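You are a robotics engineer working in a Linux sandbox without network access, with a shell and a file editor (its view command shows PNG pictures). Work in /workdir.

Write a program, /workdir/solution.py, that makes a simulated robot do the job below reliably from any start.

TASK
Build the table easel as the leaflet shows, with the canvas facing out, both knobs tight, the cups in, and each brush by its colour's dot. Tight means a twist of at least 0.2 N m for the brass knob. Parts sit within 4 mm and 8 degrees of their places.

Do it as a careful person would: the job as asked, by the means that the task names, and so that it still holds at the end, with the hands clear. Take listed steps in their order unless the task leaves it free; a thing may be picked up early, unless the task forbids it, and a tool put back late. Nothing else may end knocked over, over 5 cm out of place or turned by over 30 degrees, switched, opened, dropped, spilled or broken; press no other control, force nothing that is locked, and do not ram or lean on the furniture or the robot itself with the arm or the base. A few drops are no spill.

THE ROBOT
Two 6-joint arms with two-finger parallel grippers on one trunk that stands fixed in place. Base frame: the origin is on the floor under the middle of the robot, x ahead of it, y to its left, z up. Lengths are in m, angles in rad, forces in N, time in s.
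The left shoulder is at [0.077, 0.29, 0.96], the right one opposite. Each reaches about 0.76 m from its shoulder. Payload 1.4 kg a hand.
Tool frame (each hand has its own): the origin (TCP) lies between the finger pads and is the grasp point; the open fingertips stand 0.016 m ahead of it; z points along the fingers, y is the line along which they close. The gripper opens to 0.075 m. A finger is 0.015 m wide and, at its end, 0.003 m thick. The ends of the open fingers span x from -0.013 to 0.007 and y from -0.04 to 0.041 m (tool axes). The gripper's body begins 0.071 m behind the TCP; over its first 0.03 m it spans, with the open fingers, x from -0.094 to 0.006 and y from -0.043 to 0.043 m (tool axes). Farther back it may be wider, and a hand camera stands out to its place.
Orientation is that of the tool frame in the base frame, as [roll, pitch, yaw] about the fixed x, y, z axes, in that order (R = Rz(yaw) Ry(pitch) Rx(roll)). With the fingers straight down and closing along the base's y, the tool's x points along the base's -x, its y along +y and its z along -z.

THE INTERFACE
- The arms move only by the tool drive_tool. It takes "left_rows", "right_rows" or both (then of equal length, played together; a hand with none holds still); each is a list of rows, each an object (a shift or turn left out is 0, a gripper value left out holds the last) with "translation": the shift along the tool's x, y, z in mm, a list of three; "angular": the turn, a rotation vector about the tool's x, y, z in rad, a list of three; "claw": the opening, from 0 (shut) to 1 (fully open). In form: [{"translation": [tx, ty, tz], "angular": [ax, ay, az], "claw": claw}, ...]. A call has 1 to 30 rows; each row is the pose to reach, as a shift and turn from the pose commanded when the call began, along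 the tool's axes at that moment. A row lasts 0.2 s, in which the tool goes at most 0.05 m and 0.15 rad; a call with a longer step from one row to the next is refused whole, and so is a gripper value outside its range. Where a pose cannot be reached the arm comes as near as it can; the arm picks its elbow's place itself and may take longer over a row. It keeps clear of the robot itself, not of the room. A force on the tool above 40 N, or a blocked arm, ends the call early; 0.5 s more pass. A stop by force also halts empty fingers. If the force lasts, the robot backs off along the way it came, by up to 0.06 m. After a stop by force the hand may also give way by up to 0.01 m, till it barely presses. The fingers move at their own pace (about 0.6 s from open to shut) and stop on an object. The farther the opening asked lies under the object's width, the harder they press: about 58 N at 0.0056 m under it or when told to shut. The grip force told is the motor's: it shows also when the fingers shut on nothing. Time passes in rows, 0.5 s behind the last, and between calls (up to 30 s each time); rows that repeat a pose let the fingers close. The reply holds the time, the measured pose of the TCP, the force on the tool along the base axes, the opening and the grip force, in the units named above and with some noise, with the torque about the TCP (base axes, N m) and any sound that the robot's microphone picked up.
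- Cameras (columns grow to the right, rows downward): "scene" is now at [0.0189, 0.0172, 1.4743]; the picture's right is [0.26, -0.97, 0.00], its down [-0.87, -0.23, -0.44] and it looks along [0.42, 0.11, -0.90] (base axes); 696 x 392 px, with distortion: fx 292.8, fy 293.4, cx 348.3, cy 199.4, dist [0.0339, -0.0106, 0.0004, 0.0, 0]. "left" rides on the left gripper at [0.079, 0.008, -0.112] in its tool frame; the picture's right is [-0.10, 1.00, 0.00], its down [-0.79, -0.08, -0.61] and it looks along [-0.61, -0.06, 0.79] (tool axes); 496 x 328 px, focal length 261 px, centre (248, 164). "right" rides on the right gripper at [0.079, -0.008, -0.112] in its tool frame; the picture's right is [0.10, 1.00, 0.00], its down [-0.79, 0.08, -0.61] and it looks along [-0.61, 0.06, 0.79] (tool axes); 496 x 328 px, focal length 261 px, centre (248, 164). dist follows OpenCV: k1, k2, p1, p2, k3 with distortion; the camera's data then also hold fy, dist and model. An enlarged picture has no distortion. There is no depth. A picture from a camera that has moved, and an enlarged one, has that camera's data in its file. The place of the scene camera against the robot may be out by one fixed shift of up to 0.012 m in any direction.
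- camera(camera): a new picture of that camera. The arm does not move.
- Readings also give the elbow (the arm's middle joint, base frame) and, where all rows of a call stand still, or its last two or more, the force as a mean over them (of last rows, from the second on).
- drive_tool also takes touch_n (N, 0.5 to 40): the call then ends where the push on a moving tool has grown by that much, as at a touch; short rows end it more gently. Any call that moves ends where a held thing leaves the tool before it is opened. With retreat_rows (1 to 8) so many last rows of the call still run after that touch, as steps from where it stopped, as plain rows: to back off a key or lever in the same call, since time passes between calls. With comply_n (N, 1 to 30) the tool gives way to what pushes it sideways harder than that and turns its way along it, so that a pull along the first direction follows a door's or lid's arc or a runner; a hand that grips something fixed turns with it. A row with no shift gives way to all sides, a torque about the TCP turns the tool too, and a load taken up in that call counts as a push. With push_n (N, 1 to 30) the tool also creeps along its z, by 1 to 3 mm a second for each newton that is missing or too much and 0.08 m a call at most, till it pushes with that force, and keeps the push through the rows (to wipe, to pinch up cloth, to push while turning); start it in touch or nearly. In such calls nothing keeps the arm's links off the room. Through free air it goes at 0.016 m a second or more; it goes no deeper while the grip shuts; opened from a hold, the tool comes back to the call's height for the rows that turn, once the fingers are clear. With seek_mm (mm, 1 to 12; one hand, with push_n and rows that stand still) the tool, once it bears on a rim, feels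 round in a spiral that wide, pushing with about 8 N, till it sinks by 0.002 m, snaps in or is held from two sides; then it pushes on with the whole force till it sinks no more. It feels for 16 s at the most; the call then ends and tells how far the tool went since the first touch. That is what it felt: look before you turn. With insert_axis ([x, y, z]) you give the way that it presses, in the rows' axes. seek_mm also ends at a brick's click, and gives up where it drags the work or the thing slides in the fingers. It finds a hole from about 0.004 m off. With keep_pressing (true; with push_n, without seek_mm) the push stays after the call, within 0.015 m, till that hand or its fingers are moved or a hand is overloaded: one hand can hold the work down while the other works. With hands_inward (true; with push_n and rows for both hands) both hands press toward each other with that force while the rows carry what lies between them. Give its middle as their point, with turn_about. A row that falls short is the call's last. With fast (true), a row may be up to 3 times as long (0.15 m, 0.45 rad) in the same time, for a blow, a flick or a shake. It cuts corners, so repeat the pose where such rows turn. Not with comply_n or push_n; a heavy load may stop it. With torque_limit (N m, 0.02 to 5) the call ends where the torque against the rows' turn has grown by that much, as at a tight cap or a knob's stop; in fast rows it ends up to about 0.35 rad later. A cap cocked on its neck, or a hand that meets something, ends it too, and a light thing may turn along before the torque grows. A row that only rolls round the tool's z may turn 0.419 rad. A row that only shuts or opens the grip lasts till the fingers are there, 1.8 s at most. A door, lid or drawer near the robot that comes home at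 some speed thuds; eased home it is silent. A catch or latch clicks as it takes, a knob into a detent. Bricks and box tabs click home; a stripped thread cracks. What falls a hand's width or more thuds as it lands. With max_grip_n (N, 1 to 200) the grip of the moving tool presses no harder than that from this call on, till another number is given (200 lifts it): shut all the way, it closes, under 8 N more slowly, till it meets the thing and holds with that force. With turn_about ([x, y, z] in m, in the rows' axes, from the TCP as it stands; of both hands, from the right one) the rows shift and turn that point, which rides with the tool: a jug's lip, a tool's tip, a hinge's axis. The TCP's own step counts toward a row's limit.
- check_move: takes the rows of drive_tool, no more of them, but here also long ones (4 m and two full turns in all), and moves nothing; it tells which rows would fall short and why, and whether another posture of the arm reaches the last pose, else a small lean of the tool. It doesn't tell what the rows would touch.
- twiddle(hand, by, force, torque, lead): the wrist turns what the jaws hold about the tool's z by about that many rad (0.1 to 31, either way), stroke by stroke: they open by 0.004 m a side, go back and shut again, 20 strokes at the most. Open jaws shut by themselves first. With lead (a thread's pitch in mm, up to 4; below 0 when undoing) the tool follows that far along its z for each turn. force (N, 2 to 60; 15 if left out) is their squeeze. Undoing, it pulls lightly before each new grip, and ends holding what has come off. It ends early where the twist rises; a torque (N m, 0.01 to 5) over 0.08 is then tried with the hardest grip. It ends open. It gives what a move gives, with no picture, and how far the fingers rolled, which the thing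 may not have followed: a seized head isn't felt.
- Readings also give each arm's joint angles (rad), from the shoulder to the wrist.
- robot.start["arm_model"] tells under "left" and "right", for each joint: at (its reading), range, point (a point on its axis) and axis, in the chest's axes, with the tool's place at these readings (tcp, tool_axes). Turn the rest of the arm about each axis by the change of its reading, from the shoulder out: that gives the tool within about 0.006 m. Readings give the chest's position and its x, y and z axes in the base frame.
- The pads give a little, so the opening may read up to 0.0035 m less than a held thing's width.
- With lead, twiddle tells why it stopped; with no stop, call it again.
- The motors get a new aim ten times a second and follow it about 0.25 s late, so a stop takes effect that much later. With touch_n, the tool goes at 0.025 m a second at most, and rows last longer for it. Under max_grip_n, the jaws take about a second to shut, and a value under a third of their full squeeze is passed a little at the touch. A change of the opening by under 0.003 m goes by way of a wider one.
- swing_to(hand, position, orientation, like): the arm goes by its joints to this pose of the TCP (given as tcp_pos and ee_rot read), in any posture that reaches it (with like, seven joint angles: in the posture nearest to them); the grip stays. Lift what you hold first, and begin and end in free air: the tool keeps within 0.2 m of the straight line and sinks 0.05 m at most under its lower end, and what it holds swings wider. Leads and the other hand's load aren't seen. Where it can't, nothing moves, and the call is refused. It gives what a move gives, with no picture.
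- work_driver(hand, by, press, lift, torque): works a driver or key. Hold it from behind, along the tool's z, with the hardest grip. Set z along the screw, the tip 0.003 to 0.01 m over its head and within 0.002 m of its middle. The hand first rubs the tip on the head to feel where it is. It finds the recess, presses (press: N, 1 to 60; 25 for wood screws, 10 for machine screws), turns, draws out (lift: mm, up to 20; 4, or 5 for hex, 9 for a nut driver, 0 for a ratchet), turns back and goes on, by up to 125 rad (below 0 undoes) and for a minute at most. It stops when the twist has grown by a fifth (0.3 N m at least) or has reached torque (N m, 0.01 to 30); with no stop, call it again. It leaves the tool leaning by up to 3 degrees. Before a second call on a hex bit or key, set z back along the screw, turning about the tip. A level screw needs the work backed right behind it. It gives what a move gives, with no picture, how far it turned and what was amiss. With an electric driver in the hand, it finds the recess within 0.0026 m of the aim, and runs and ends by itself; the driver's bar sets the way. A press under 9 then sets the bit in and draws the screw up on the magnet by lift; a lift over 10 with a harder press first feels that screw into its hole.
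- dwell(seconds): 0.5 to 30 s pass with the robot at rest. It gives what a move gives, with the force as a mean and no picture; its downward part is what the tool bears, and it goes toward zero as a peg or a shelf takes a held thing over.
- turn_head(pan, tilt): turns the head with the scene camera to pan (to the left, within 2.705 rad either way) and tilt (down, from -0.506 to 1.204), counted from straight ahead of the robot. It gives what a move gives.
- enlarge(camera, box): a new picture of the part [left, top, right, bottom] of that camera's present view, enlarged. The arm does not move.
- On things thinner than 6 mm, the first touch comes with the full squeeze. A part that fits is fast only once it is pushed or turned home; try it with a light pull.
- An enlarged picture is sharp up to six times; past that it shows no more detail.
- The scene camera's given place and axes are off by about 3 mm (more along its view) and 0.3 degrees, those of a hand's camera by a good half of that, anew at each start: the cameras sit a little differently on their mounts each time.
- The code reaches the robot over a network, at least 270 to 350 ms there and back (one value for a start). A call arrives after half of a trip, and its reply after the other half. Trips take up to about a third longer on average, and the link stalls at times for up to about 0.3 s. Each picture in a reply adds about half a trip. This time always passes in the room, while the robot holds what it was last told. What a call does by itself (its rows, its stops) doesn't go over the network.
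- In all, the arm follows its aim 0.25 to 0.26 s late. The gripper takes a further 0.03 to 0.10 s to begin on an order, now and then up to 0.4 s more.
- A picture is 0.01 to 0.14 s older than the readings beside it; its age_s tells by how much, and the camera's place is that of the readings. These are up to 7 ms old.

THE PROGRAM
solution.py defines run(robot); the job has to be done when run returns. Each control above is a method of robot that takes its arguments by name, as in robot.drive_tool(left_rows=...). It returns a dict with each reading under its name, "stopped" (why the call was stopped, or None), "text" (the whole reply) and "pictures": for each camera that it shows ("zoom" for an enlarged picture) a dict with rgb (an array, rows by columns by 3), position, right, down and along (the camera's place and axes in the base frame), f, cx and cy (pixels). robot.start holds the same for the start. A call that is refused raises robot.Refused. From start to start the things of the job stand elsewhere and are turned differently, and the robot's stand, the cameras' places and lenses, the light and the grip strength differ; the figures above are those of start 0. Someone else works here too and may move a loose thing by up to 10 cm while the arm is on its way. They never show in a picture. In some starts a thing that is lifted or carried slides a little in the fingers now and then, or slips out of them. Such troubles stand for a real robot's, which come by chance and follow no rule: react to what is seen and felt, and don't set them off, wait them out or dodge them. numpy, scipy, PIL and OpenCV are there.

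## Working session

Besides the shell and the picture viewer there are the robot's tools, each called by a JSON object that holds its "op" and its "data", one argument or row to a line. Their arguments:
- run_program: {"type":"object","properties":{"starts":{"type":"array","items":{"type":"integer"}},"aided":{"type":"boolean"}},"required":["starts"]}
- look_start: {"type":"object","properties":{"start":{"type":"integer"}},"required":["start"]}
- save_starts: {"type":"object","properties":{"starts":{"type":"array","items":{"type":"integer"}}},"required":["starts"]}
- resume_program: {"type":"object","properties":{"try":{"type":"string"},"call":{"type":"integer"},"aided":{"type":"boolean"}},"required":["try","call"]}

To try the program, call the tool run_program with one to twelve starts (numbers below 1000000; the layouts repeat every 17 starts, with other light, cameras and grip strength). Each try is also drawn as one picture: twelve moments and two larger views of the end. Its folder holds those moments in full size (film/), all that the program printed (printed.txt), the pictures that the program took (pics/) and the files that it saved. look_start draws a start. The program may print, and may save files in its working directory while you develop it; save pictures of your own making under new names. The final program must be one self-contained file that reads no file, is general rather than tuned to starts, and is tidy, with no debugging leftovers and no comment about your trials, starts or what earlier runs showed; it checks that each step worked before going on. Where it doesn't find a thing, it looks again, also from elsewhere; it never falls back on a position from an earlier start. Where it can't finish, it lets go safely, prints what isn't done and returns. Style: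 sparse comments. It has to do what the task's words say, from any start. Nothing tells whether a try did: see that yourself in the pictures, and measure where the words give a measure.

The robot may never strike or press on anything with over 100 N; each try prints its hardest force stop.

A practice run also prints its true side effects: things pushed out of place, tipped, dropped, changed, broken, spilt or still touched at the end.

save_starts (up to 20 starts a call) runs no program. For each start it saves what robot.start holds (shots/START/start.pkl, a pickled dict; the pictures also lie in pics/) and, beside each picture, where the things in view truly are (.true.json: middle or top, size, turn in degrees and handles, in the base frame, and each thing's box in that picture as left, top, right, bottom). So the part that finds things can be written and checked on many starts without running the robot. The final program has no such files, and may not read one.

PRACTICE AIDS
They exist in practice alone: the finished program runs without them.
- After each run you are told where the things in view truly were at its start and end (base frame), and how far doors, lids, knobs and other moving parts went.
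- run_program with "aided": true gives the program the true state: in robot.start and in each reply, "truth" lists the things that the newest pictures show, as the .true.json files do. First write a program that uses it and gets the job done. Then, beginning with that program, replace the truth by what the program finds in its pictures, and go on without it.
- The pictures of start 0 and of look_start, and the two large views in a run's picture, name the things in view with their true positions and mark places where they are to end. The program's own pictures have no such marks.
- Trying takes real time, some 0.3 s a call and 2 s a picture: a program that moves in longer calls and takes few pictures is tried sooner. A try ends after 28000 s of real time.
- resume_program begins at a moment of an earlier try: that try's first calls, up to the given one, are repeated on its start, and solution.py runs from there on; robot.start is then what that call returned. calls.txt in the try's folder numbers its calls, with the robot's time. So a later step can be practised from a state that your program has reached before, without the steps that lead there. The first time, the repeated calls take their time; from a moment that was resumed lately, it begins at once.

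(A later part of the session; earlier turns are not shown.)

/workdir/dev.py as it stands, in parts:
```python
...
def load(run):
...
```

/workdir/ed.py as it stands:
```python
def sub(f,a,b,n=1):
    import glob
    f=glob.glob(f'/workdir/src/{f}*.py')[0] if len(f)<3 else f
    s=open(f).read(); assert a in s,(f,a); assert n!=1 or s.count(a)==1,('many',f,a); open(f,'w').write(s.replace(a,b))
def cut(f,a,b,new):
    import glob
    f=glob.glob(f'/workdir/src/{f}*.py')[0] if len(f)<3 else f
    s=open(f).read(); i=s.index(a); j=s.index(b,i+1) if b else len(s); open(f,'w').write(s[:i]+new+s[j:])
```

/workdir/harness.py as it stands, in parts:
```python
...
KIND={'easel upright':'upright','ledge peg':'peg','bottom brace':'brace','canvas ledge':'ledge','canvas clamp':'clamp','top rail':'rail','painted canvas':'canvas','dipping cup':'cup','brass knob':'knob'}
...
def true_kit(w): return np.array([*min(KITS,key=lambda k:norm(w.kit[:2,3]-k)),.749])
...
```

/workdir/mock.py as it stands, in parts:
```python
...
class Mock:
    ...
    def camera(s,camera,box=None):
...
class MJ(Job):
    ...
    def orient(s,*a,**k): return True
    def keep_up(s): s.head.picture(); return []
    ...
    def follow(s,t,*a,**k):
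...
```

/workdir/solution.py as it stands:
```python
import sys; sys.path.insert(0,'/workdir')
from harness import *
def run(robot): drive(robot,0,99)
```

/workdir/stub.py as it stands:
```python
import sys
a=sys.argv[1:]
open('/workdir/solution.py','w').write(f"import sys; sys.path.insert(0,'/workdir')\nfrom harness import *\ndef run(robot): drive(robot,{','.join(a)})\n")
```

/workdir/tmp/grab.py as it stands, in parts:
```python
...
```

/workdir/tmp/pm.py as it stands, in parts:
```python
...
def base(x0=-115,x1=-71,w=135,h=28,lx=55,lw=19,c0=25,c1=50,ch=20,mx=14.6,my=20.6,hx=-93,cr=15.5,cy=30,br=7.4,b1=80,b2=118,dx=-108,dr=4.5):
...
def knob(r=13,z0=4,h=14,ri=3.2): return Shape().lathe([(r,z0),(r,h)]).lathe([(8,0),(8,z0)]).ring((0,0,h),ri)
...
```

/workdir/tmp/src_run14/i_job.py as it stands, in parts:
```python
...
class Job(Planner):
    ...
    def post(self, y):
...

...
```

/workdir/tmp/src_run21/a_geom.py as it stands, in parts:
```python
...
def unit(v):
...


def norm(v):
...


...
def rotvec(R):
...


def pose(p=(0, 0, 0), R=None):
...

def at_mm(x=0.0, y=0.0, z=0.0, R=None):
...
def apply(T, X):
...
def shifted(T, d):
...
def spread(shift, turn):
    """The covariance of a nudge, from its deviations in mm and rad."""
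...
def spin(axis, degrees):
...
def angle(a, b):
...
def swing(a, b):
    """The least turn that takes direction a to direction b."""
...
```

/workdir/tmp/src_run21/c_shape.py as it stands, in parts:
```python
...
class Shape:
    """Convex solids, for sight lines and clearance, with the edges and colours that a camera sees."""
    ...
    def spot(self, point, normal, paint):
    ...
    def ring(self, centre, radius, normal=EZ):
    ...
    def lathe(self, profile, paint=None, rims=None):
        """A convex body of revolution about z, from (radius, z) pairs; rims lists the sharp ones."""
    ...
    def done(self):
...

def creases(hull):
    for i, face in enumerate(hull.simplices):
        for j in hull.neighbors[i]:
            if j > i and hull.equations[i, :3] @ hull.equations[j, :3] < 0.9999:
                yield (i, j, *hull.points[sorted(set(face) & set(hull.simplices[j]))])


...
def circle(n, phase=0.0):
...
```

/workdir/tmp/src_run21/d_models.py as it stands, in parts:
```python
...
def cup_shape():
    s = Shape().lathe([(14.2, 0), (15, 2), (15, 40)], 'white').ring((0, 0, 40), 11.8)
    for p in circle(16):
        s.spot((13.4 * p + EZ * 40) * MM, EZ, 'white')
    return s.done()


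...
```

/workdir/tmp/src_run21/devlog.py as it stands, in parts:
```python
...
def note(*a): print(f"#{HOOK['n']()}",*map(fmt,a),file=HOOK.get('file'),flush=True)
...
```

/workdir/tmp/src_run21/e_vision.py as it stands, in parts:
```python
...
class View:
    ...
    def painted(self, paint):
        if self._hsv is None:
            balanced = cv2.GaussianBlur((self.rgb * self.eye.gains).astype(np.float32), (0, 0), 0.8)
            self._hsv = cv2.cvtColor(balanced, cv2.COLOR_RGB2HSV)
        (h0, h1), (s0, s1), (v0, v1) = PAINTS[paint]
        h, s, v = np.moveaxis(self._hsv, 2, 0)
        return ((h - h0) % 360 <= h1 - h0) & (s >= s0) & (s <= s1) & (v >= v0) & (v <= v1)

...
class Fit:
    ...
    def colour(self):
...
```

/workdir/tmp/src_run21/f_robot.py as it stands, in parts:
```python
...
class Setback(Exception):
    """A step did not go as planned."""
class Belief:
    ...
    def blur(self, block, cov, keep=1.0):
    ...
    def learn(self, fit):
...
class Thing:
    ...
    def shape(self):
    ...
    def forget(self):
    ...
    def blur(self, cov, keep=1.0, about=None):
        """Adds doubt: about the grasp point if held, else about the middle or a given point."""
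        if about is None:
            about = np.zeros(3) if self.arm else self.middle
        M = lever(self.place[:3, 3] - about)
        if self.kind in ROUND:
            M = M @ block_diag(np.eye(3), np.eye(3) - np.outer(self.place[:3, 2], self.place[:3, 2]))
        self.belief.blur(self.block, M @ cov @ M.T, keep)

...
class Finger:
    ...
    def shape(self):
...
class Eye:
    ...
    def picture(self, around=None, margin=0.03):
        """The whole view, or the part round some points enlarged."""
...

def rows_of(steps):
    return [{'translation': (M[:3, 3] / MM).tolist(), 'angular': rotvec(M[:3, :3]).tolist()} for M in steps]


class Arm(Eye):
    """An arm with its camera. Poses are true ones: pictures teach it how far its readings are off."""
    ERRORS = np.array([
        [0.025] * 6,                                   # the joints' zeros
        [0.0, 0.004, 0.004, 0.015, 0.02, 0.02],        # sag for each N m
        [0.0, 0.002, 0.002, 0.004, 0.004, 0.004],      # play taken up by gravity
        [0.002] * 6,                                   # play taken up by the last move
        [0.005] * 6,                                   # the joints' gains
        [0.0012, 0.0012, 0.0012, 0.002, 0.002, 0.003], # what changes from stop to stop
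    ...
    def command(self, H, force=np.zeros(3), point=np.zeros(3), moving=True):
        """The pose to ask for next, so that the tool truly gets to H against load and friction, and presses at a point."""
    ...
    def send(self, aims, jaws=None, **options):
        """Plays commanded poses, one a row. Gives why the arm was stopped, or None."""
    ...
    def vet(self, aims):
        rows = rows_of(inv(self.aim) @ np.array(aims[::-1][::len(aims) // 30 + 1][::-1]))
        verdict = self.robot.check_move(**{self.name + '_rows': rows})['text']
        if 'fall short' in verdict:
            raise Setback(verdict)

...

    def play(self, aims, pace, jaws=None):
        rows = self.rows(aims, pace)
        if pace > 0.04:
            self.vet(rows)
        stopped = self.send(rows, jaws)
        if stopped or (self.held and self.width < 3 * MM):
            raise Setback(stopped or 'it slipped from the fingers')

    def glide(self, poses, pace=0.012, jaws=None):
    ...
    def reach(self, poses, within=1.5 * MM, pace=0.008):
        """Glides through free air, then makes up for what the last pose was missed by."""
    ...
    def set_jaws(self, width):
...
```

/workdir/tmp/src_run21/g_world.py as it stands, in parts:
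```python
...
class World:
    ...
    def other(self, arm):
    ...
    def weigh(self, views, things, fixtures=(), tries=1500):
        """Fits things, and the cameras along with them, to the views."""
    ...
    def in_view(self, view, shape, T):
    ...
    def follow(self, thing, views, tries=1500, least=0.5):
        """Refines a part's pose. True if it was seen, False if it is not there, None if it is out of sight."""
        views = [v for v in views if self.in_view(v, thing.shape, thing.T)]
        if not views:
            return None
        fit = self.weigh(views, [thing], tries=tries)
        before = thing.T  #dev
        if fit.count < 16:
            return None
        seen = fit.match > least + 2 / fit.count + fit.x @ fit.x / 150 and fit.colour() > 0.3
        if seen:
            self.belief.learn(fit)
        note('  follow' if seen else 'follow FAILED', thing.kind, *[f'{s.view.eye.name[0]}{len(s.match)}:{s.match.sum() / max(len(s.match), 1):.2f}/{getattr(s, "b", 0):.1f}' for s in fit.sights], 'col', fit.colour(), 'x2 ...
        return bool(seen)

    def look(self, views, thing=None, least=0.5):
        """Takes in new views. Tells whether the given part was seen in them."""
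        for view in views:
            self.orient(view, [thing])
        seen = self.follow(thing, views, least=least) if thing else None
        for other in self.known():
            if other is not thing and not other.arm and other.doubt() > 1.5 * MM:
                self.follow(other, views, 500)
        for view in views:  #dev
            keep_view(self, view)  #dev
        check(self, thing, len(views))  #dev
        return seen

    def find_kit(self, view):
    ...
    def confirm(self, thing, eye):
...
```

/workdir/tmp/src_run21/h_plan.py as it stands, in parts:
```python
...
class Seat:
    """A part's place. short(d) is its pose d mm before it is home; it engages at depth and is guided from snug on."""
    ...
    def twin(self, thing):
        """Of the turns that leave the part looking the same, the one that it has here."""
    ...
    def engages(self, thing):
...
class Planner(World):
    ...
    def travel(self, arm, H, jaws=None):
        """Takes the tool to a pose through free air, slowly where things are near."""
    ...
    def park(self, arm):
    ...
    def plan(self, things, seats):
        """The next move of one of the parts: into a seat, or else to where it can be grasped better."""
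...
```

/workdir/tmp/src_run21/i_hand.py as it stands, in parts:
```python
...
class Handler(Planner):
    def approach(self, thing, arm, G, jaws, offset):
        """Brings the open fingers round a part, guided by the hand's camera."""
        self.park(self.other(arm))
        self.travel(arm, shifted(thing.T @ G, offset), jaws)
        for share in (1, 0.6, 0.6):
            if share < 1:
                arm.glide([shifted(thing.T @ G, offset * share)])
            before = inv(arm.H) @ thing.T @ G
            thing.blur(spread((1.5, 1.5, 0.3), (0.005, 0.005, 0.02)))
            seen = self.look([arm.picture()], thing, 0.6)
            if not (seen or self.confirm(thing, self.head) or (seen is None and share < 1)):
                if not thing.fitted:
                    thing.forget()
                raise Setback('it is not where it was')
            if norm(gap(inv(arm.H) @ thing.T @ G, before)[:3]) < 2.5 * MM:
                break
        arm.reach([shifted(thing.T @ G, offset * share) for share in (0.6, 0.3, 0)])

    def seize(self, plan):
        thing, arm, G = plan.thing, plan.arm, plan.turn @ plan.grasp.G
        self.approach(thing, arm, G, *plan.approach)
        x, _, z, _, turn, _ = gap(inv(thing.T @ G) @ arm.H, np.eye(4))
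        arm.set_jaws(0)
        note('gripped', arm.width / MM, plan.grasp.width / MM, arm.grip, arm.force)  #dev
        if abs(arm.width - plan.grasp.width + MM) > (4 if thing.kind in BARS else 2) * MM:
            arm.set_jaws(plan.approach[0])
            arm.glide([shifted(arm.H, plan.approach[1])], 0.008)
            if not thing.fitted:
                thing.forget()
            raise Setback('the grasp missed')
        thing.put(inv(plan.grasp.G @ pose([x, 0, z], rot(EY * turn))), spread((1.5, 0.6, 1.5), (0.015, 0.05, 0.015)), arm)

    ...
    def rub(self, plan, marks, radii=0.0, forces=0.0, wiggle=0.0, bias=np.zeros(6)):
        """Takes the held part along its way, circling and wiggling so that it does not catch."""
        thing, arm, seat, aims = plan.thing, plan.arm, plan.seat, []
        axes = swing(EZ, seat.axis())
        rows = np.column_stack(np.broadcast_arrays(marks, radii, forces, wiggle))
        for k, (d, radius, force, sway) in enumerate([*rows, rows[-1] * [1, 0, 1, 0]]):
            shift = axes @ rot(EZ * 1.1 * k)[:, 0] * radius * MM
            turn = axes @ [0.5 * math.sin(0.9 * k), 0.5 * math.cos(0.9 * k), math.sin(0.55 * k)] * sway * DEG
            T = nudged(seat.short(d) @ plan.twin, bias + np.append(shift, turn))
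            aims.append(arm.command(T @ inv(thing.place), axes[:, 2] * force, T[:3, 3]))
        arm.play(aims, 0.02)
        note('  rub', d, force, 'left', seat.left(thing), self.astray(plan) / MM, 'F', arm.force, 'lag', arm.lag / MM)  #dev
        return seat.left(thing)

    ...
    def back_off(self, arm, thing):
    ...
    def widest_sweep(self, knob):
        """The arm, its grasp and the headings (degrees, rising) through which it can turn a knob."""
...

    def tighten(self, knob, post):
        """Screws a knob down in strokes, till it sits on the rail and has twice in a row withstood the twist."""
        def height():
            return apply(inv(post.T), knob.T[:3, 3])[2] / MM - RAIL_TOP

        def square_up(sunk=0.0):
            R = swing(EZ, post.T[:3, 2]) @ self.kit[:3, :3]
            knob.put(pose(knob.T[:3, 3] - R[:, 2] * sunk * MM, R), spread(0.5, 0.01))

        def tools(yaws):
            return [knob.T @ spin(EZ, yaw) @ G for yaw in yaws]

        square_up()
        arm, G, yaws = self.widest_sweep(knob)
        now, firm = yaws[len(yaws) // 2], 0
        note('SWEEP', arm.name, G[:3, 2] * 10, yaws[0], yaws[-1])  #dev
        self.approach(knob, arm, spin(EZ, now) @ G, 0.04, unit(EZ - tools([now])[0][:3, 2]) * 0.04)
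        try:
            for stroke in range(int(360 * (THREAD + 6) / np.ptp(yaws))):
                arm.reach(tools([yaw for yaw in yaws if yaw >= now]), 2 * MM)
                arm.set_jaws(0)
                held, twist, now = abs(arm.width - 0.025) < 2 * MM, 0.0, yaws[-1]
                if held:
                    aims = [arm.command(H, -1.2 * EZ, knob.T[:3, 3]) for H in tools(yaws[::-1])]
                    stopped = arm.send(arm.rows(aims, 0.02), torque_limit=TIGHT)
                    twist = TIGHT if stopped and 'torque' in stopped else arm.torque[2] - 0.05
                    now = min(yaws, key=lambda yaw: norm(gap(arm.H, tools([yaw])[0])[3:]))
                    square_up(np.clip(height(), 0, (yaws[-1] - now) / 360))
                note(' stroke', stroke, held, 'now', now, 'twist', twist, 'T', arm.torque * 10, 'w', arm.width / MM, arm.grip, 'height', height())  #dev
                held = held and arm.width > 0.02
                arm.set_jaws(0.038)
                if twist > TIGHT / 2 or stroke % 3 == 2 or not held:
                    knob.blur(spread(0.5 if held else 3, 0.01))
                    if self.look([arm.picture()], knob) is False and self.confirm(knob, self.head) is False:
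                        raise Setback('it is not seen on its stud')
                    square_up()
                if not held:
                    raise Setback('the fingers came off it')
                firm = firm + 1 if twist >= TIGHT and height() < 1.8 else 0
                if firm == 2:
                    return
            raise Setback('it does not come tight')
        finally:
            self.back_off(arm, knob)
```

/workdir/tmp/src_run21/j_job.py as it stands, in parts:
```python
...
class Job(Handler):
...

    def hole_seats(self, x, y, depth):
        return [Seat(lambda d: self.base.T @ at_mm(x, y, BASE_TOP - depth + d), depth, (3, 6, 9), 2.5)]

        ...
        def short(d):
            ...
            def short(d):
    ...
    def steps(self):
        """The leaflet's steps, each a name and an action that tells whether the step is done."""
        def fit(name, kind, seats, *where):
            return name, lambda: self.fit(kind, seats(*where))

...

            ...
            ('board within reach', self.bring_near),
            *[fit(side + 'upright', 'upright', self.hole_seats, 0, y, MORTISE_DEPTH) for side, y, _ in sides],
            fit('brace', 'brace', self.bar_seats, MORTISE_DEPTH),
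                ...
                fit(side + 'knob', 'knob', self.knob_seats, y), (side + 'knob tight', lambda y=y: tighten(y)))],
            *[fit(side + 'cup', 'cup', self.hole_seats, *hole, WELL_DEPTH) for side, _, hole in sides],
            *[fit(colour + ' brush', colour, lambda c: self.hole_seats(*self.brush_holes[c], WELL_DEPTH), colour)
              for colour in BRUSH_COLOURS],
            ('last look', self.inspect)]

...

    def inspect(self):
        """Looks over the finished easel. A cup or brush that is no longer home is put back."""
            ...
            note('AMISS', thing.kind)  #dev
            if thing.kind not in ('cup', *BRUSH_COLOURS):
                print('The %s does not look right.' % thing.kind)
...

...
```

```bash
cd /workdir && cat > tmp/e1.py <<'E'
from ed import *
# 1 vet
sub('f',"""        rows = rows_of(inv(self.aim) @ np.array(aims[::-1][::len(aims) // 30 + 1][::-1]))
        verdict""","""        rows = rows_of(inv(self.aim) @ np.array(aims[::-1][::len(aims) // 30 + 1][::-1]))
        verdict""")
cut('f',"def rows_of(steps):","class Arm(Eye)",'''def rows_of(steps):
    """Rows for drive_tool; their turns run on smoothly past half a turn."""
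    rows, last = [], np.zeros(3)
    for M in steps:
        turn = rotvec(M[:3, :3])
        last = min(turn, turn - 2 * math.pi * unit(turn), key=lambda option: norm(option - last))
        rows.append({'translation': (M[:3, 3] / MM).tolist(), 'angular': last.tolist()})
    return rows


''')
# cup floor
sub('c',"def creases(hull):",'''class Vessel(Shape):
    """A shape whose inside shows through a round mouth at its top."""

    def __init__(self, bore):
        super().__init__()
        self.bore = bore * MM

    def hides(self, eye, X, grow):
        hidden = super().hides(eye, X, grow)
        if eye[2] > self.high[2]:
            mouth = X + (eye - X) * (self.high[2] - X[:, 2:]) / np.maximum(eye[2] - X[:, 2:], 1e-6)
            hidden &= (np.linalg.norm([X[:, :2], mouth[:, :2]], axis=2).max(0) > self.bore) | (X[:, 2] < MM)
        return hidden


def creases(hull):''')
sub('d',"""    s = Shape().lathe([(14.2, 0), (15, 2), (15, 40)], 'white').ring((0, 0, 40), 11.8)""","""    s = Vessel(12).lathe([(14.2, 0), (15, 2), (15, 40)], 'white').ring((0, 0, 40), 11.8).ring((0, 0, 5), 11.8)""")
# 3 colour
sub('e',"""        h, s, v = np.moveaxis(self._hsv, 2, 0)
""","""        if self.eye.name != 'scene':  # the hand shades what its camera sees
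            h0, h1, s0, s1, v0 = h0 - 6, h1 + 6, s0 - 0.05, s1 + 0.05, 0.45 * v0
        h, s, v = np.moveaxis(self._hsv, 2, 0)
""")
E
python tmp/e1.py 2>&1 || PYTHONPATH=/workdir python tmp/e1.py
cat > tmp/cupfit.py <<'E'
from harness import *
import io
def cup(bore,rim,floor,z,top=40):
    s = Vessel(bore).lathe([(14.2, 0), (15, 2), (15, 40)], 'white').ring((0, 0, 40), rim)
    if floor: s.ring((0, 0, z), floor)
    for p in circle(16): s.spot((13.4 * p + EZ * 40) * MM, EZ, 'white')
    return s.done()
D=[(r,)+d for r in('21_22','21_18','21_19') for d in pickle.load(open(f'/workdir/tmp/grab_{r}.pkl','rb'))]
def ev(kind='cup',show=False):
    E=[]
    for r,n,b,tr in D:
        j,t,views,least=pickle.loads(b)
        if t.kind!=kind: continue
        views=[v for v in views if j.in_view(v,t.shape,t.T)]
        if not views: continue
        fit=j.weigh(views,[t]); col=fit.colour(); j.belief.learn(fit)
        K=true_kit(j); m=apply(inv(j.kit),t.middle)
        c=[(norm(np.array(u['centre'])-K-m),u) for _,x in tr for u in x if KIND.get(u['name'],u['name'].split()[0])==kind]
        if not c: continue
        e,u=min(c,key=lambda a:a[0]); tl=angle(t.T[:3,2],EZ)/DEG-u['tilt']
        if show: print(r,n,''.join(v.eye.name[0] for v in views),fit.count,f'{fit.match:.2f} col {col:.2f} x2 {fit.x@fit.x:.1f} err {e/MM:.1f} tilt {tl:.1f}')
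        if e<.01 and fit.match>.55: E.append((fit.match,e/MM,abs(tl),fit.x@fit.x))
    E=np.array(E); return len(E),E.mean(0).round(3),E.max(0).round(2)
if __name__=='__main__':
    for a in eval(sys.argv[1]):
        SHAPES['cup']=cup(*a); print(a,*ev(show=len(sys.argv)>2),flush=True)
E
time (./py tmp/cupfit.py "[(12,11.8,0,0),(12,11.8,11.8,2),(12,11.8,11.8,5),(12,11.8,11.8,8)]" & ./py tmp/cupfit.py "[(12.7,12.5,12.5,2),(12.7,12.5,12.5,5),(13.2,13,13,2),(12.7,12.5,11.5,5)]"; wait)
```

```text
(12, 11.8, 0, 0) 40 [0.793 1.259 1.757 1.374] [0.93 2.91 7.85 9.97]
(12.7, 12.5, 12.5, 2) 40 [0.758 1.197 1.544 1.646] [0.89 2.86 7.87 8.24]
(12.7, 12.5, 12.5, 5) 40 [0.754 1.229 1.531 1.603] [0.89 2.86 8.13 7.69]
(12, 11.8, 11.8, 2) 40 [0.783 1.138 1.427 1.202] [0.93 2.66 7.32 5.5 ]
(12, 11.8, 11.8, 5) 40 [0.792 1.149 1.343 1.127] [0.93 2.59 7.23 5.5 ]
(13.2, 13, 13, 2) 39 [0.741 1.384 1.635 1.65 ] [0.86 2.85 7.78 5.14]
(12, 11.8, 11.8, 8) 40 [0.781 1.127 1.365 1.057] [0.93 2.7  7.31 5.5 ]
(12.7, 12.5, 11.5, 5) 40 [0.756 1.304 1.664 1.623] [0.89 2.96 7.89 7.96]
real	0m15.184s
user	0m29.051s
sys	0m0.982s
```

```bash
cd /workdir && (./py tmp/cupfit.py "[(12,11.8,11.8,4),(12,11.8,11.8,6),(12,11.8,11.3,5),(12,11.5,11.5,5)]" & ./py tmp/cupfit.py "[(12,11.8,11.8,5)]" 1; wait)
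```

```text
21_22 708 r 80 0.80 col 0.15 x2 0.4 err 0.7 tilt 0.6
21_22 709 s 39 0.93 col 0.86 x2 0.1 err 0.3 tilt 0.4
21_22 714 r 81 0.81 col 0.39 x2 0.9 err 1.2 tilt 2.0
21_22 718 rs 82 0.77 col 0.96 x2 0.8 err 1.5 tilt 2.0
21_22 722 l 26 0.80 col 0.63 x2 0.5 err 1.7 tilt 1.8
21_22 723 l 86 0.79 col 0.66 x2 5.5 err 0.9 tilt 1.3
21_22 729 rsl 174 0.79 col 0.70 x2 1.0 err 0.7 tilt -0.6
21_22 736 rsl 176 0.77 col 0.73 x2 0.3 err 0.7 tilt 0.4
21_22 740 rsl 174 0.79 col 0.73 x2 0.6 err 0.7 tilt 0.3
21_22 750 rsl 104 0.72 col 0.61 x2 1.2 err 0.8 tilt 0.3
21_22 754 rs 57 0.86 col 0.84 x2 1.4 err 0.6 tilt 0.5
21_22 762 r 80 0.80 col 0.96 x2 0.8 err 1.2 tilt 0.2
21_22 768 r 65 0.84 col 0.97 x2 1.3 err 0.8 tilt 0.3
21_22 772 rs 126 0.87 col 0.85 x2 3.9 err 0.8 tilt -0.4
21_22 778 rs 189 0.81 col 0.99 x2 2.7 err 2.6 tilt -0.6
21_22 782 r 92 0.80 col 0.97 x2 1.6 err 2.0 tilt -0.7
21_22 786 r 91 0.71 col 0.84 x2 1.1 err 1.4 tilt 0.3
21_22 790 r 87 0.70 col 0.97 x2 2.2 err 2.3 tilt -5.9
21_22 794 rs 86 0.67 col 0.97 x2 1.5 err 2.3 tilt -7.2
21_22 807 l 80 0.72 col 0.97 x2 0.9 err 1.9 tilt -1.9
21_22 809 l 86 0.77 col 0.86 x2 3.5 err 2.2 tilt -1.0
21_22 810 s 0 0.00 col 0.75 x2 0.0 err 1.9 tilt -1.9
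21_22 819 s 125 0.49 col 0.89 x2 0.2 err 2.6 tilt -66.6
21_22 820 s 125 0.49 col 0.89 x2 0.4 err 2.4 tilt -64.9
21_22 821 s 124 0.83 col 0.98 x2 0.0 err 0.9 tilt -0.8
21_22 827 l 79 0.76 col 0.97 x2 1.9 err 1.7 tilt -1.3
21_22 829 l 86 0.74 col 0.86 x2 2.8 err 1.9 tilt -0.6
21_22 830 s 0 0.00 col 0.75 x2 0.0 err 1.9 tilt -1.1
21_22 841 s 124 0.84 col 0.98 x2 0.0 err 0.4 tilt -0.9
21_22 844 r 92 0.78 col 0.97 x2 0.4 err 1.2 tilt -1.0
21_22 848 r 89 0.71 col 0.84 x2 0.3 err 1.2 tilt 0.3
21_22 852 r 86 0.71 col 0.91 x2 1.6 err 2.6 tilt -6.9
21_22 856 rs 87 0.69 col 0.91 x2 1.0 err 2.4 tilt -7.0
21_22 867 l 90 0.33 col 0.34 x2 17.9 err 37.6 tilt -1.4
21_22 868 s 0 0.00 col 0.75 x2 0.0 err 34.9 tilt 0.4
21_22 878 s 125 0.50 col 0.89 x2 0.1 err 1.5 tilt -66.6
21_22 879 s 125 0.50 col 0.89 x2 0.1 err 0.9 tilt -64.4
21_22 880 s 124 0.85 col 0.98 x2 0.0 err 0.9 tilt -0.4
21_18 725 r 87 0.86 col 0.97 x2 0.4 err 0.2 tilt 0.5
21_18 729 r 90 0.80 col 0.97 x2 0.7 err 1.1 tilt 0.3
21_18 733 rs 149 0.80 col 0.70 x2 0.9 err 0.8 tilt 0.4
21_18 737 rs 147 0.77 col 0.80 x2 0.2 err 0.5 tilt 0.4
21_18 746 rs 96 0.67 col 0.80 x2 0.2 err 0.5 tilt -0.7
21_18 750 rs 108 0.93 col 0.98 x2 0.5 err 0.3 tilt 0.7
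21_18 754 r 83 0.88 col 0.98 x2 0.1 err 0.2 tilt 0.4
21_18 759 r 78 0.88 col 0.98 x2 0.5 err 0.7 tilt 0.6
21_18 763 rs 78 0.83 col 0.93 x2 0.6 err 0.6 tilt 0.9
21_18 767 rs 78 0.84 col 0.93 x2 0.7 err 0.7 tilt -0.9
21_19 786 r 81 0.90 col 0.98 x2 0.4 err 34.8 tilt 1.1
21_19 790 r 80 0.92 col 0.96 x2 0.4 err 35.1 tilt 0.1
21_19 794 rs 92 0.92 col 0.97 x2 0.5 err 33.9 tilt 0.4
21_19 797 rs 90 0.92 col 0.97 x2 0.1 err 33.3 tilt 0.2
21_19 806 rs 51 0.85 col 0.95 x2 0.1 err 33.3 tilt 0.2
21_19 810 rs 58 0.95 col 0.98 x2 0.0 err 33.3 tilt 0.4
21_19 814 r 81 0.94 col 0.98 x2 0.3 err 34.7 tilt 1.2
21_19 818 r 80 0.92 col 0.96 x2 1.1 err 35.1 tilt 0.4
21_19 822 rs 93 0.93 col 0.96 x2 0.4 err 34.3 tilt 0.4
21_19 825 rs 90 0.89 col 0.96 x2 0.1 err 33.9 tilt 0.1
21_19 834 rs 52 0.87 col 0.95 x2 0.1 err 33.3 tilt 0.4
21_19 838 rs 58 0.95 col 0.98 x2 0.0 err 33.4 tilt 0.4
(12, 11.8, 11.8, 5) 40 [0.792 1.149 1.343 1.127] [0.93 2.59 7.23 5.5 ]
(12, 11.8, 11.8, 4) 40 [0.791 1.139 1.344 1.183] [0.93 2.59 7.2  5.5 ]
(12, 11.8, 11.8, 6) 40 [0.79  1.141 1.348 1.127] [0.93 2.6  7.19 5.5 ]
(12, 11.8, 11.3, 5) 40 [0.788 1.177 1.405 1.168] [0.93 2.72 7.47 5.5 ]
(12, 11.5, 11.5, 5) 40 [0.779 1.241 1.428 1.192] [0.9  3.29 7.37 5.53]
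```

```bash
cd /workdir && cat > tmp/e2.py <<'E'
from ed import *
sub('g',"""        seen = fit.match > least + 2 / fit.count + fit.x @ fit.x / 150 and fit.colour() > 0.3
        if seen:
""","""        spare = fit.match - least - fit.x @ fit.x / 150 - max(0, 0.5 - fit.colour()) / 2
        seen = bool(spare > 0) if abs(spare) > 2 / fit.count else None
        if seen:
""")
sub('g',"""        note('  follow' if seen else 'follow FAILED',""","""        note('  follow' if seen else 'follow FAILED' if seen is False else 'follow UNSURE',""")
sub('g',"        return bool(seen)\n","        return seen\n")
sub('g',"False if it is not there, None if it is out of sight.","False if it is not there, None if the views do not tell.")
# 4 approach
cut('i',"    def approach(self","        arm.reach([shifted(thing.T @ G, offset * share) for",'''    def approach(self, thing, arm, G, jaws, offset, fast=True):
        """Brings the open fingers round a part, guided by the hand's camera. A loose part may have gone."""
        self.park(self.other(arm))
        self.travel(arm, shifted(thing.T @ G, offset), jaws)
        for share in (1, 0.6, 0.6):
            if share < 1:
                arm.glide([shifted(thing.T @ G, offset * share)])
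            before = inv(arm.H) @ thing.T @ G
            thing.blur(spread((1.5, 1.5, 0.3), (0.005, 0.005, 0.02)))
            seen = self.look([arm.picture()], thing, 0.6)
            if not (seen or fast):
                above = self.confirm(thing, self.head)
                if not above and False in (seen, above):
                    thing.forget()
                    raise Setback('it is not where it was')
            if seen and norm(gap(inv(arm.H) @ thing.T @ G, before)[:3]) < 2.5 * MM:
                break
''')
sub('i',"self.approach(thing, arm, G, *plan.approach)","self.approach(thing, arm, G, *plan.approach, thing.fitted or plan.seat.engages(thing))")
# 5 blur
sub('f','''        """Adds doubt: about the grasp point if held, else about the middle or a given point."""
        if about is None:
            about = np.zeros(3) if self.arm else self.middle
''','''        """Adds doubt: about a given point, the grasp point if held, the foot if fitted, else the middle."""
        if about is None:
            about = np.zeros(3) if self.arm else self.place[:3, 3] if self.fitted else self.middle
''')
# 6
sub('f',"""    def play(self, aims, pace, jaws=None):
""","""    def play(self, aims, pace, jaws=None, pressing=False):
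""")
sub('f',"""        stopped = self.send(rows, jaws)
        if stopped or""","""        stopped = self.send(rows, jaws)
        if pressing and stopped and 'short by' in stopped:
            stopped = None
        if stopped or""")
sub('i',"        arm.play(aims, 0.02)\n","        arm.play(aims, 0.02, pressing=True)\n")
sub('j',"""    def hole_seats(self, x, y, depth):
        return [Seat(lambda d: self.base.T @ at_mm(x, y, BASE_TOP - depth + d), depth, (3, 6, 9), 2.5)]""","""    def hole_seats(self, x, y, depth=WELL_DEPTH, forces=(3, 5)):
        return [Seat(lambda d: self.base.T @ at_mm(x, y, BASE_TOP - depth + d), depth, forces, 2.5)]""")
sub('j',"self.hole_seats, 0, y, MORTISE_DEPTH)","self.hole_seats, 0, y, MORTISE_DEPTH, (3, 6, 9))")
sub('j',"self.hole_seats, *hole, WELL_DEPTH)","self.hole_seats, *hole)")
sub('j',"""self.hole_seats(*self.brush_holes[c], WELL_DEPTH), colour)
              for colour in BRUSH_COLOURS],""","""self.hole_seats(*self.brush_holes[c]), colour) for colour in BRUSH_COLOURS],""")
# 2 tighten
cut('i',"    def tighten(self, knob, post):",None,'''    def tighten(self, knob, post):
        """Screws a knob down in long strokes. Once it is snug, short ones must keep meeting the full twist."""
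        def height():
            return apply(inv(post.T), knob.T[:3, 3])[2] / MM - RAIL_TOP

        def square_up(sunk=0.0):
            R = swing(EZ, post.T[:3, 2]) @ self.kit[:3, :3]
            knob.put(pose(knob.T[:3, 3] - R[:, 2] * sunk * MM, R), spread(0.5, 0.01))

        def tools(start, end):
            return [knob.T @ spin(EZ, yaw) @ G for yaw in np.linspace(start, end, int(abs(end - start) / 7) + 2)]

        square_up()
        arm, G, sweep = self.widest_sweep(knob)
        middle = now = sweep[len(sweep) // 2]
        snug, firm = height() < 1, 0
        note('SWEEP', arm.name, G[:3, 2] * 10, sweep[0], sweep[-1])  #dev
        self.approach(knob, arm, spin(EZ, now) @ G, 0.04, unit(EZ - tools(now, now)[0][:3, 2]) * 0.04)
        try:
            for stroke in range(int(360 * (THREAD + 6) / np.ptp(sweep)) + 6):
                start, end = (middle + 7, middle - 14) if snug else (sweep[-1], sweep[0])
                arm.reach(tools(now, start), 2 * MM)
                arm.set_jaws(0)
                held, twist, stopped = abs(arm.width - 0.025) < 2 * MM, 0.0, None
                if held:
                    aims = [arm.command(H, -1.2 * EZ, knob.T[:3, 3]) for H in tools(start, end)]
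                    limit = TIGHT * (2 if snug else 0.5)
                    stopped = arm.send(arm.rows(aims, 0.02), torque_limit=limit)
                    twist = limit if stopped and 'torque' in stopped else arm.torque[2] - 0.05
                    now = min(sweep, key=lambda yaw: norm(gap(arm.H, tools(yaw, yaw)[0])[3:]))
                    square_up(np.clip(height(), 0, max(start - now, 0) / 360))
                note(' stroke', stroke, held, 'now', now, 'twist', twist, 'snug', snug, 'T', arm.torque * 10, 'w', arm.width / MM, arm.grip, 'height', height())  #dev
                snug, firm = bool(stopped) or twist > TIGHT / 2, firm + 1 if twist >= TIGHT else 0
                arm.set_jaws(0.038)
                if snug or stroke % 3 == 2 or not held:
                    knob.blur(spread(0.5 if held else 3, 0.01))
                    if self.look([arm.picture()], knob) is False and self.confirm(knob, self.head) is False:
                        raise Setback('it is not seen on its stud')
                    square_up()
                if not held:
                    raise Setback('the fingers missed it')
                if firm >= (2 if height() < 1.8 else 5):
                    return
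            raise Setback('it does not come tight')
        finally:
            self.back_off(arm, knob)
''')
E
./py tmp/e2.py; grep -n "FINAL" runs/021_start18/log.txt runs/021_start19/log.txt | cut -c1-900; grep -n "clamp" runs/021_start18/log.txt | tail -42 | cut -c1-160
```

```text
runs/021_start18/log.txt:1264:#912 FINAL easel upright[-1.0 -70.0 119.0]1 ledge peg[-3.0 69.0 58.0]94 easel upright[0.0 69.0 119.0]1 ledge peg[-5.0 -70.0 58.0]94 bottom brace[0.0 -1.0 34.0]0 canvas ledge[-7.0 -1.0 77.0]3 canvas clamp[-8.0 0.0 180.0]1 top rail[-2.0 0.0 215.0]1 painted canvas[-16.0 -1.0 127.0]1 dipping cup[-93.0 30.0 28.0]0 dipping cup[-93.0 -30.0 28.0]0 red stencil brush[-92.0 117.0 61.0]0 yellow stencil brush[-92.0 79.0 61.0]0 green stencil brush[-93.0 -81.0 61.0]0 blue stencil brush[-94.0 -119.0 61.0]0 brass knob[-2.0 -69.0 227.0]1
runs/021_start19/log.txt:1280:#965 FINAL easel upright[-36.0 -73.0 119.0]1 ledge peg[-39.0 -73.0 58.0]94 easel upright[-35.0 66.0 119.0]1 ledge peg[-39.0 66.0 58.0]94 bottom brace[-34.0 -3.0 34.0]0 canvas ledge[-42.0 -4.0 76.0]4 canvas clamp[-43.0 -4.0 179.0]1 top rail[-37.0 -4.0 215.0]1 painted canvas[-51.0 -4.0 127.0]1 dipping cup[-127.0 26.0 28.0]0 dipping cup[-127.0 -34.0 28.0]0 red stencil brush[-126.0 115.0 61.0]0 yellow stencil brush[-127.0 76.0 61.0]0 green stencil brush[-127.0 -83.0 61.0]0 blue stencil brush[-127.0 -121.0 61.0]0 brass knob[-37.0 -73.0 227.0]1
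583:#389   follow clamp r90:0.97/-0.1 s293:0.70/-1.9 col 0.90 x2 1.50 [0.4 -0.0 -0.5 -1.5 24.6 -1.7]
585:#389 RESULT clamp [0.1 -0.3 1.3 -7.0 10.2 1.1]
738:#550 doubt clamp 148 0.28
743:#550   follow clamp l134:0.74/-1.3 col 0.97 x2 14.57 [6.8 1.0 -0.5 -3.8 44.9 -9.8]
751:#554 follow FAILED clamp s89:0.45/-2.8 col 0.93 x2 10.47 [0.0 0.0 0.0 0.0 0.0 0.0]
756:#557 follow FAILED clamp l116:0.38/-2.6 col 0.97 x2 21.22 [0.0 0.0 0.0 0.0 0.0 0.0]
765:#565 follow FAILED clamp l89:0.34/-0.1 col 0.71 x2 0.99 [0.0 0.0 0.0 0.0 0.0 0.0]
772:#570 follow FAILED clamp l100:0.37/0.0 col 0.95 x2 2.91 [0.0 0.0 0.0 0.0 0.0 0.0]
779:#573 follow FAILED clamp s96:0.36/-2.9 col 0.98 x2 8.87 [0.0 0.0 0.0 0.0 0.0 0.0]
789:#582 follow FAILED clamp s96:0.43/-3.2 col 0.98 x2 11.16 [0.0 0.0 0.0 0.0 0.0 0.0]
808:#599 follow FAILED clamp r30:0.69/-0.3 col 0.75 x2 18.37 [0.0 0.0 0.0 0.0 0.0 0.0]
815:#603 follow FAILED clamp r114:0.55/-0.5 s193:0.45/1.5 col 0.98 x2 8.62 [0.0 0.0 0.0 0.0 0.0 0.0]
821:#607 follow FAILED clamp l36:0.57/-1.3 col 0.83 x2 25.01 [0.0 0.0 0.0 0.0 0.0 0.0]
825:#608 follow FAILED clamp l52:0.67/0.1 col 0.83 x2 38.29 [0.0 0.0 0.0 0.0 0.0 0.0]
835:#613 follow FAILED clamp r141:0.50/-0.9 s181:0.50/1.3 l48:0.39/-1.0 col 0.99 x2 11.26 [0.0 0.0 0.0 0.0 0.0 0.0]
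846:#619 follow FAILED clamp r158:0.63/1.1 s171:0.43/0.0 l65:0.37/-0.3 col 0.99 x2 15.65 [0.0 0.0 0.0 0.0 0.0 0.0]
852:#623 follow FAILED clamp r132:0.53/-1.0 s163:0.46/0.7 col 0.99 x2 6.93 [0.0 0.0 0.0 0.0 0.0 0.0]
861:#624 follow FAILED clamp s76:0.34/2.3 col 0.97 x2 8.91 [0.0 0.0 0.0 0.0 0.0 0.0]
867:#631 follow FAILED clamp r69:0.48/0.1 col 0.96 x2 13.38 [0.0 0.0 0.0 0.0 0.0 0.0]
872:#633 follow FAILED clamp r94:0.50/-0.4 col 0.97 x2 20.73 [0.0 0.0 0.0 0.0 0.0 0.0]
883:#647 follow FAILED clamp r95:0.54/-0.5 col 0.95 x2 7.74 [0.0 0.0 0.0 0.0 0.0 0.0]
896:#663 follow FAILED clamp r94:0.54/0.3 col 0.95 x2 18.45 [0.0 0.0 0.0 0.0 0.0 0.0]
906:#676 follow FAILED clamp r87:0.57/0.0 col 0.94 x2 15.92 [0.0 0.0 0.0 0.0 0.0 0.0]
918:#691 follow FAILED clamp r111:0.56/-0.2 col 0.96 x2 8.56 [0.0 0.0 0.0 0.0 0.0 0.0]
929:#705 follow FAILED clamp r109:0.56/-0.4 col 0.96 x2 10.08 [0.0 0.0 0.0 0.0 0.0 0.0]
936:#711 follow FAILED clamp r103:0.54/0.0 col 0.95 x2 15.09 [0.0 0.0 0.0 0.0 0.0 0.0]
945:#719 follow FAILED clamp r178:0.53/-1.8 col 0.97 x2 5.46 [0.0 0.0 0.0 0.0 0.0 0.0]
952:#722 follow FAILED clamp s87:0.45/-2.6 col 0.93 x2 14.31 [0.0 0.0 0.0 0.0 0.0 0.0]
1033:#777 follow FAILED clamp s26:0.48/-1.1 col 0.81 x2 9.26 [0.0 0.0 0.0 0.0 0.0 0.0]
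1038:#778 follow FAILED clamp s28:0.50/1.3 col 0.93 x2 10.49 [0.0 0.0 0.0 0.0 0.0 0.0]
1056:#792 follow FAILED clamp r17:0.34/0.1 s0:0.00/0.0 col 0.90 x2 1.16 [0.0 0.0 0.0 0.0 0.0 0.0]
1084:#809 follow FAILED clamp r20:0.48/-0.1 s0:0.00/0.0 col 0.92 x2 0.68 [0.0 0.0 0.0 0.0 0.0 0.0]
1091:#810 follow FAILED clamp s18:0.38/-0.2 col 0.92 x2 0.40 [0.0 0.0 0.0 0.0 0.0 0.0]
1109:#823 follow FAILED clamp r17:0.54/-0.2 s0:0.00/0.0 col 0.88 x2 1.54 [0.0 0.0 0.0 0.0 0.0 0.0]
1134:#840 follow FAILED clamp r16:0.47/-0.2 s0:0.00/0.0 col 0.75 x2 1.80 [0.0 0.0 0.0 0.0 0.0 0.0]
1141:#841   follow clamp s17:0.65/0.1 col 0.83 x2 0.33 [-0.4 0.3 0.1 2.0 0.2 -2.8]
1241:#908 follow FAILED clamp s92:0.25/0.5 col 0.93 x2 4.94 [0.0 0.0 0.0 0.0 0.0 0.0]
1245:#909 follow FAILED clamp s176:0.54/0.9 col 0.98 x2 12.66 [0.0 0.0 0.0 0.0 0.0 0.0]
1246:#910 follow FAILED clamp s264:0.47/0.8 col 0.98 x2 13.16 [0.0 0.0 0.0 0.0 0.0 0.0]
1247:#910 AMISS clamp
1263:#911 follow FAILED clamp s97:0.50/0.9 col 0.98 x2 10.18 [0.0 0.0 0.0 0.0 0.0 0.0]
1264:#912 FINAL easel upright[-1.0 -70.0 119.0]1 ledge peg[-3.0 69.0 58.0]94 easel upright[0.0 69.0 119.0]1 ledge peg[-5.0 -70.0 58.0]94 bottom brace[0.0 -1.0 3
```

```bash
cd /workdir && cat > tmp/e3.py <<'E'
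from ed import *
cut('j',"    def inspect(self):","            if thing.kind not in ('cup'",'''    def looks_right(self, thing, view):
        seat = thing.seats[0]
        thing.blur(spread(0.7, 0.01))
        if self.follow(thing, [view]) is not False and seat.has(thing, 4, 4, 8):
            return True
        thing.put(seat.short(0) @ seat.twin(thing), spread(2, 0.02))
        return self.confirm(thing, self.head) is not False and seat.has(thing, 4, 6, 8)

    def inspect(self):
        """Looks over the finished easel. A cup or brush that is no longer home is put back."""
        for arm in self.arms:
            self.park(arm)
        self.keep_up()
        view = self.head.picture(np.vstack([apply(t.T, t.shape.points) for t in self.things if t.fitted]), 0.01)
        self.orient(view)
        for thing in self.things[1:]:
            if thing.fitted and self.looks_right(thing, view):
                continue
            note('AMISS', thing.kind)  #dev
''')
E
./py tmp/e3.py; time (python mock.py 5 3 & python mock.py 4 7; wait)
```

```text
4 [0.47 0.  ] upr:r1.3 upr:r1.3 bra:l2.7 peg:r2.4> peg:r2.4 (14s) peg:r4.2 led:l2.4 can:r1.8 cla:l2.2 rai:l1.2 kno:r1.5 turn:l-91..42/45 kno:r1.5 turn:r-42..91/45 cup:r1.1 cup:r1.2 red:r2.0 yel:r1.9 gre:r1.6 blu:r1.6 calls 642 pics 220 t 1134
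#274   route 157
#285   route 139
7 [0.52 0.1 ] upr:l1.5 upr:r1.5 bra:l2.7 peg:r2.5 peg:r2.3 led:l2.8 can:r3.6 cla:l3.3 rai:l1.5 kno:l1.7 turn:l-84..49/45 kno:r1.5 turn:l-84..21/45 cup:l1.3 cup:r1.2 red:r2.2 yel:r2.1 gre:r1.7 blu:r1.7 calls 626 pics 213 t 1101
#27   route 123
#125   route 127
5 [0.47 0.  ] upr:r1.3 upr:r1.3 bra:l2.7 peg:r2.4> peg:l2.5 (15s) peg:r4.2 led:l2.4 can:r1.8 cla:l1.3 rai:l1.2 kno:r1.5 turn:l-91..42/45 kno:r1.4 turn:r-42..91/45 cup:r1.1 cup:r1.5> cup:r1.5 (16s) red:r2.0 yel:r1.9 gre:r1.6 blu:r1.6 calls 667 pics 227 t 1157
3 [0.47 0.05] upr:r1.4 upr:r1.3 bra:l2.1 peg:l4.6 peg:r4.2 led:l2.4 can:r1.8 cla:l3.7 rai:l1.1 kno:r1.5 turn:l-84..49/45 kno:r1.5 turn:r-28..98/45 cup:r1.2 cup:r1.1 red:r2.1 yel:r2.0 gre:r1.6 blu:r1.6 calls 626 pics 213 t 1098
#133   route 206
#237   route 203
#269   route 130
real	1m27.047s
user	2m35.152s
sys	0m0.797s
```

```bash
cd /workdir && python stub.py 0 99 && rm -rf tmp/src_run22 && cp -r src tmp/src_run22
```

```text
(no output)
```

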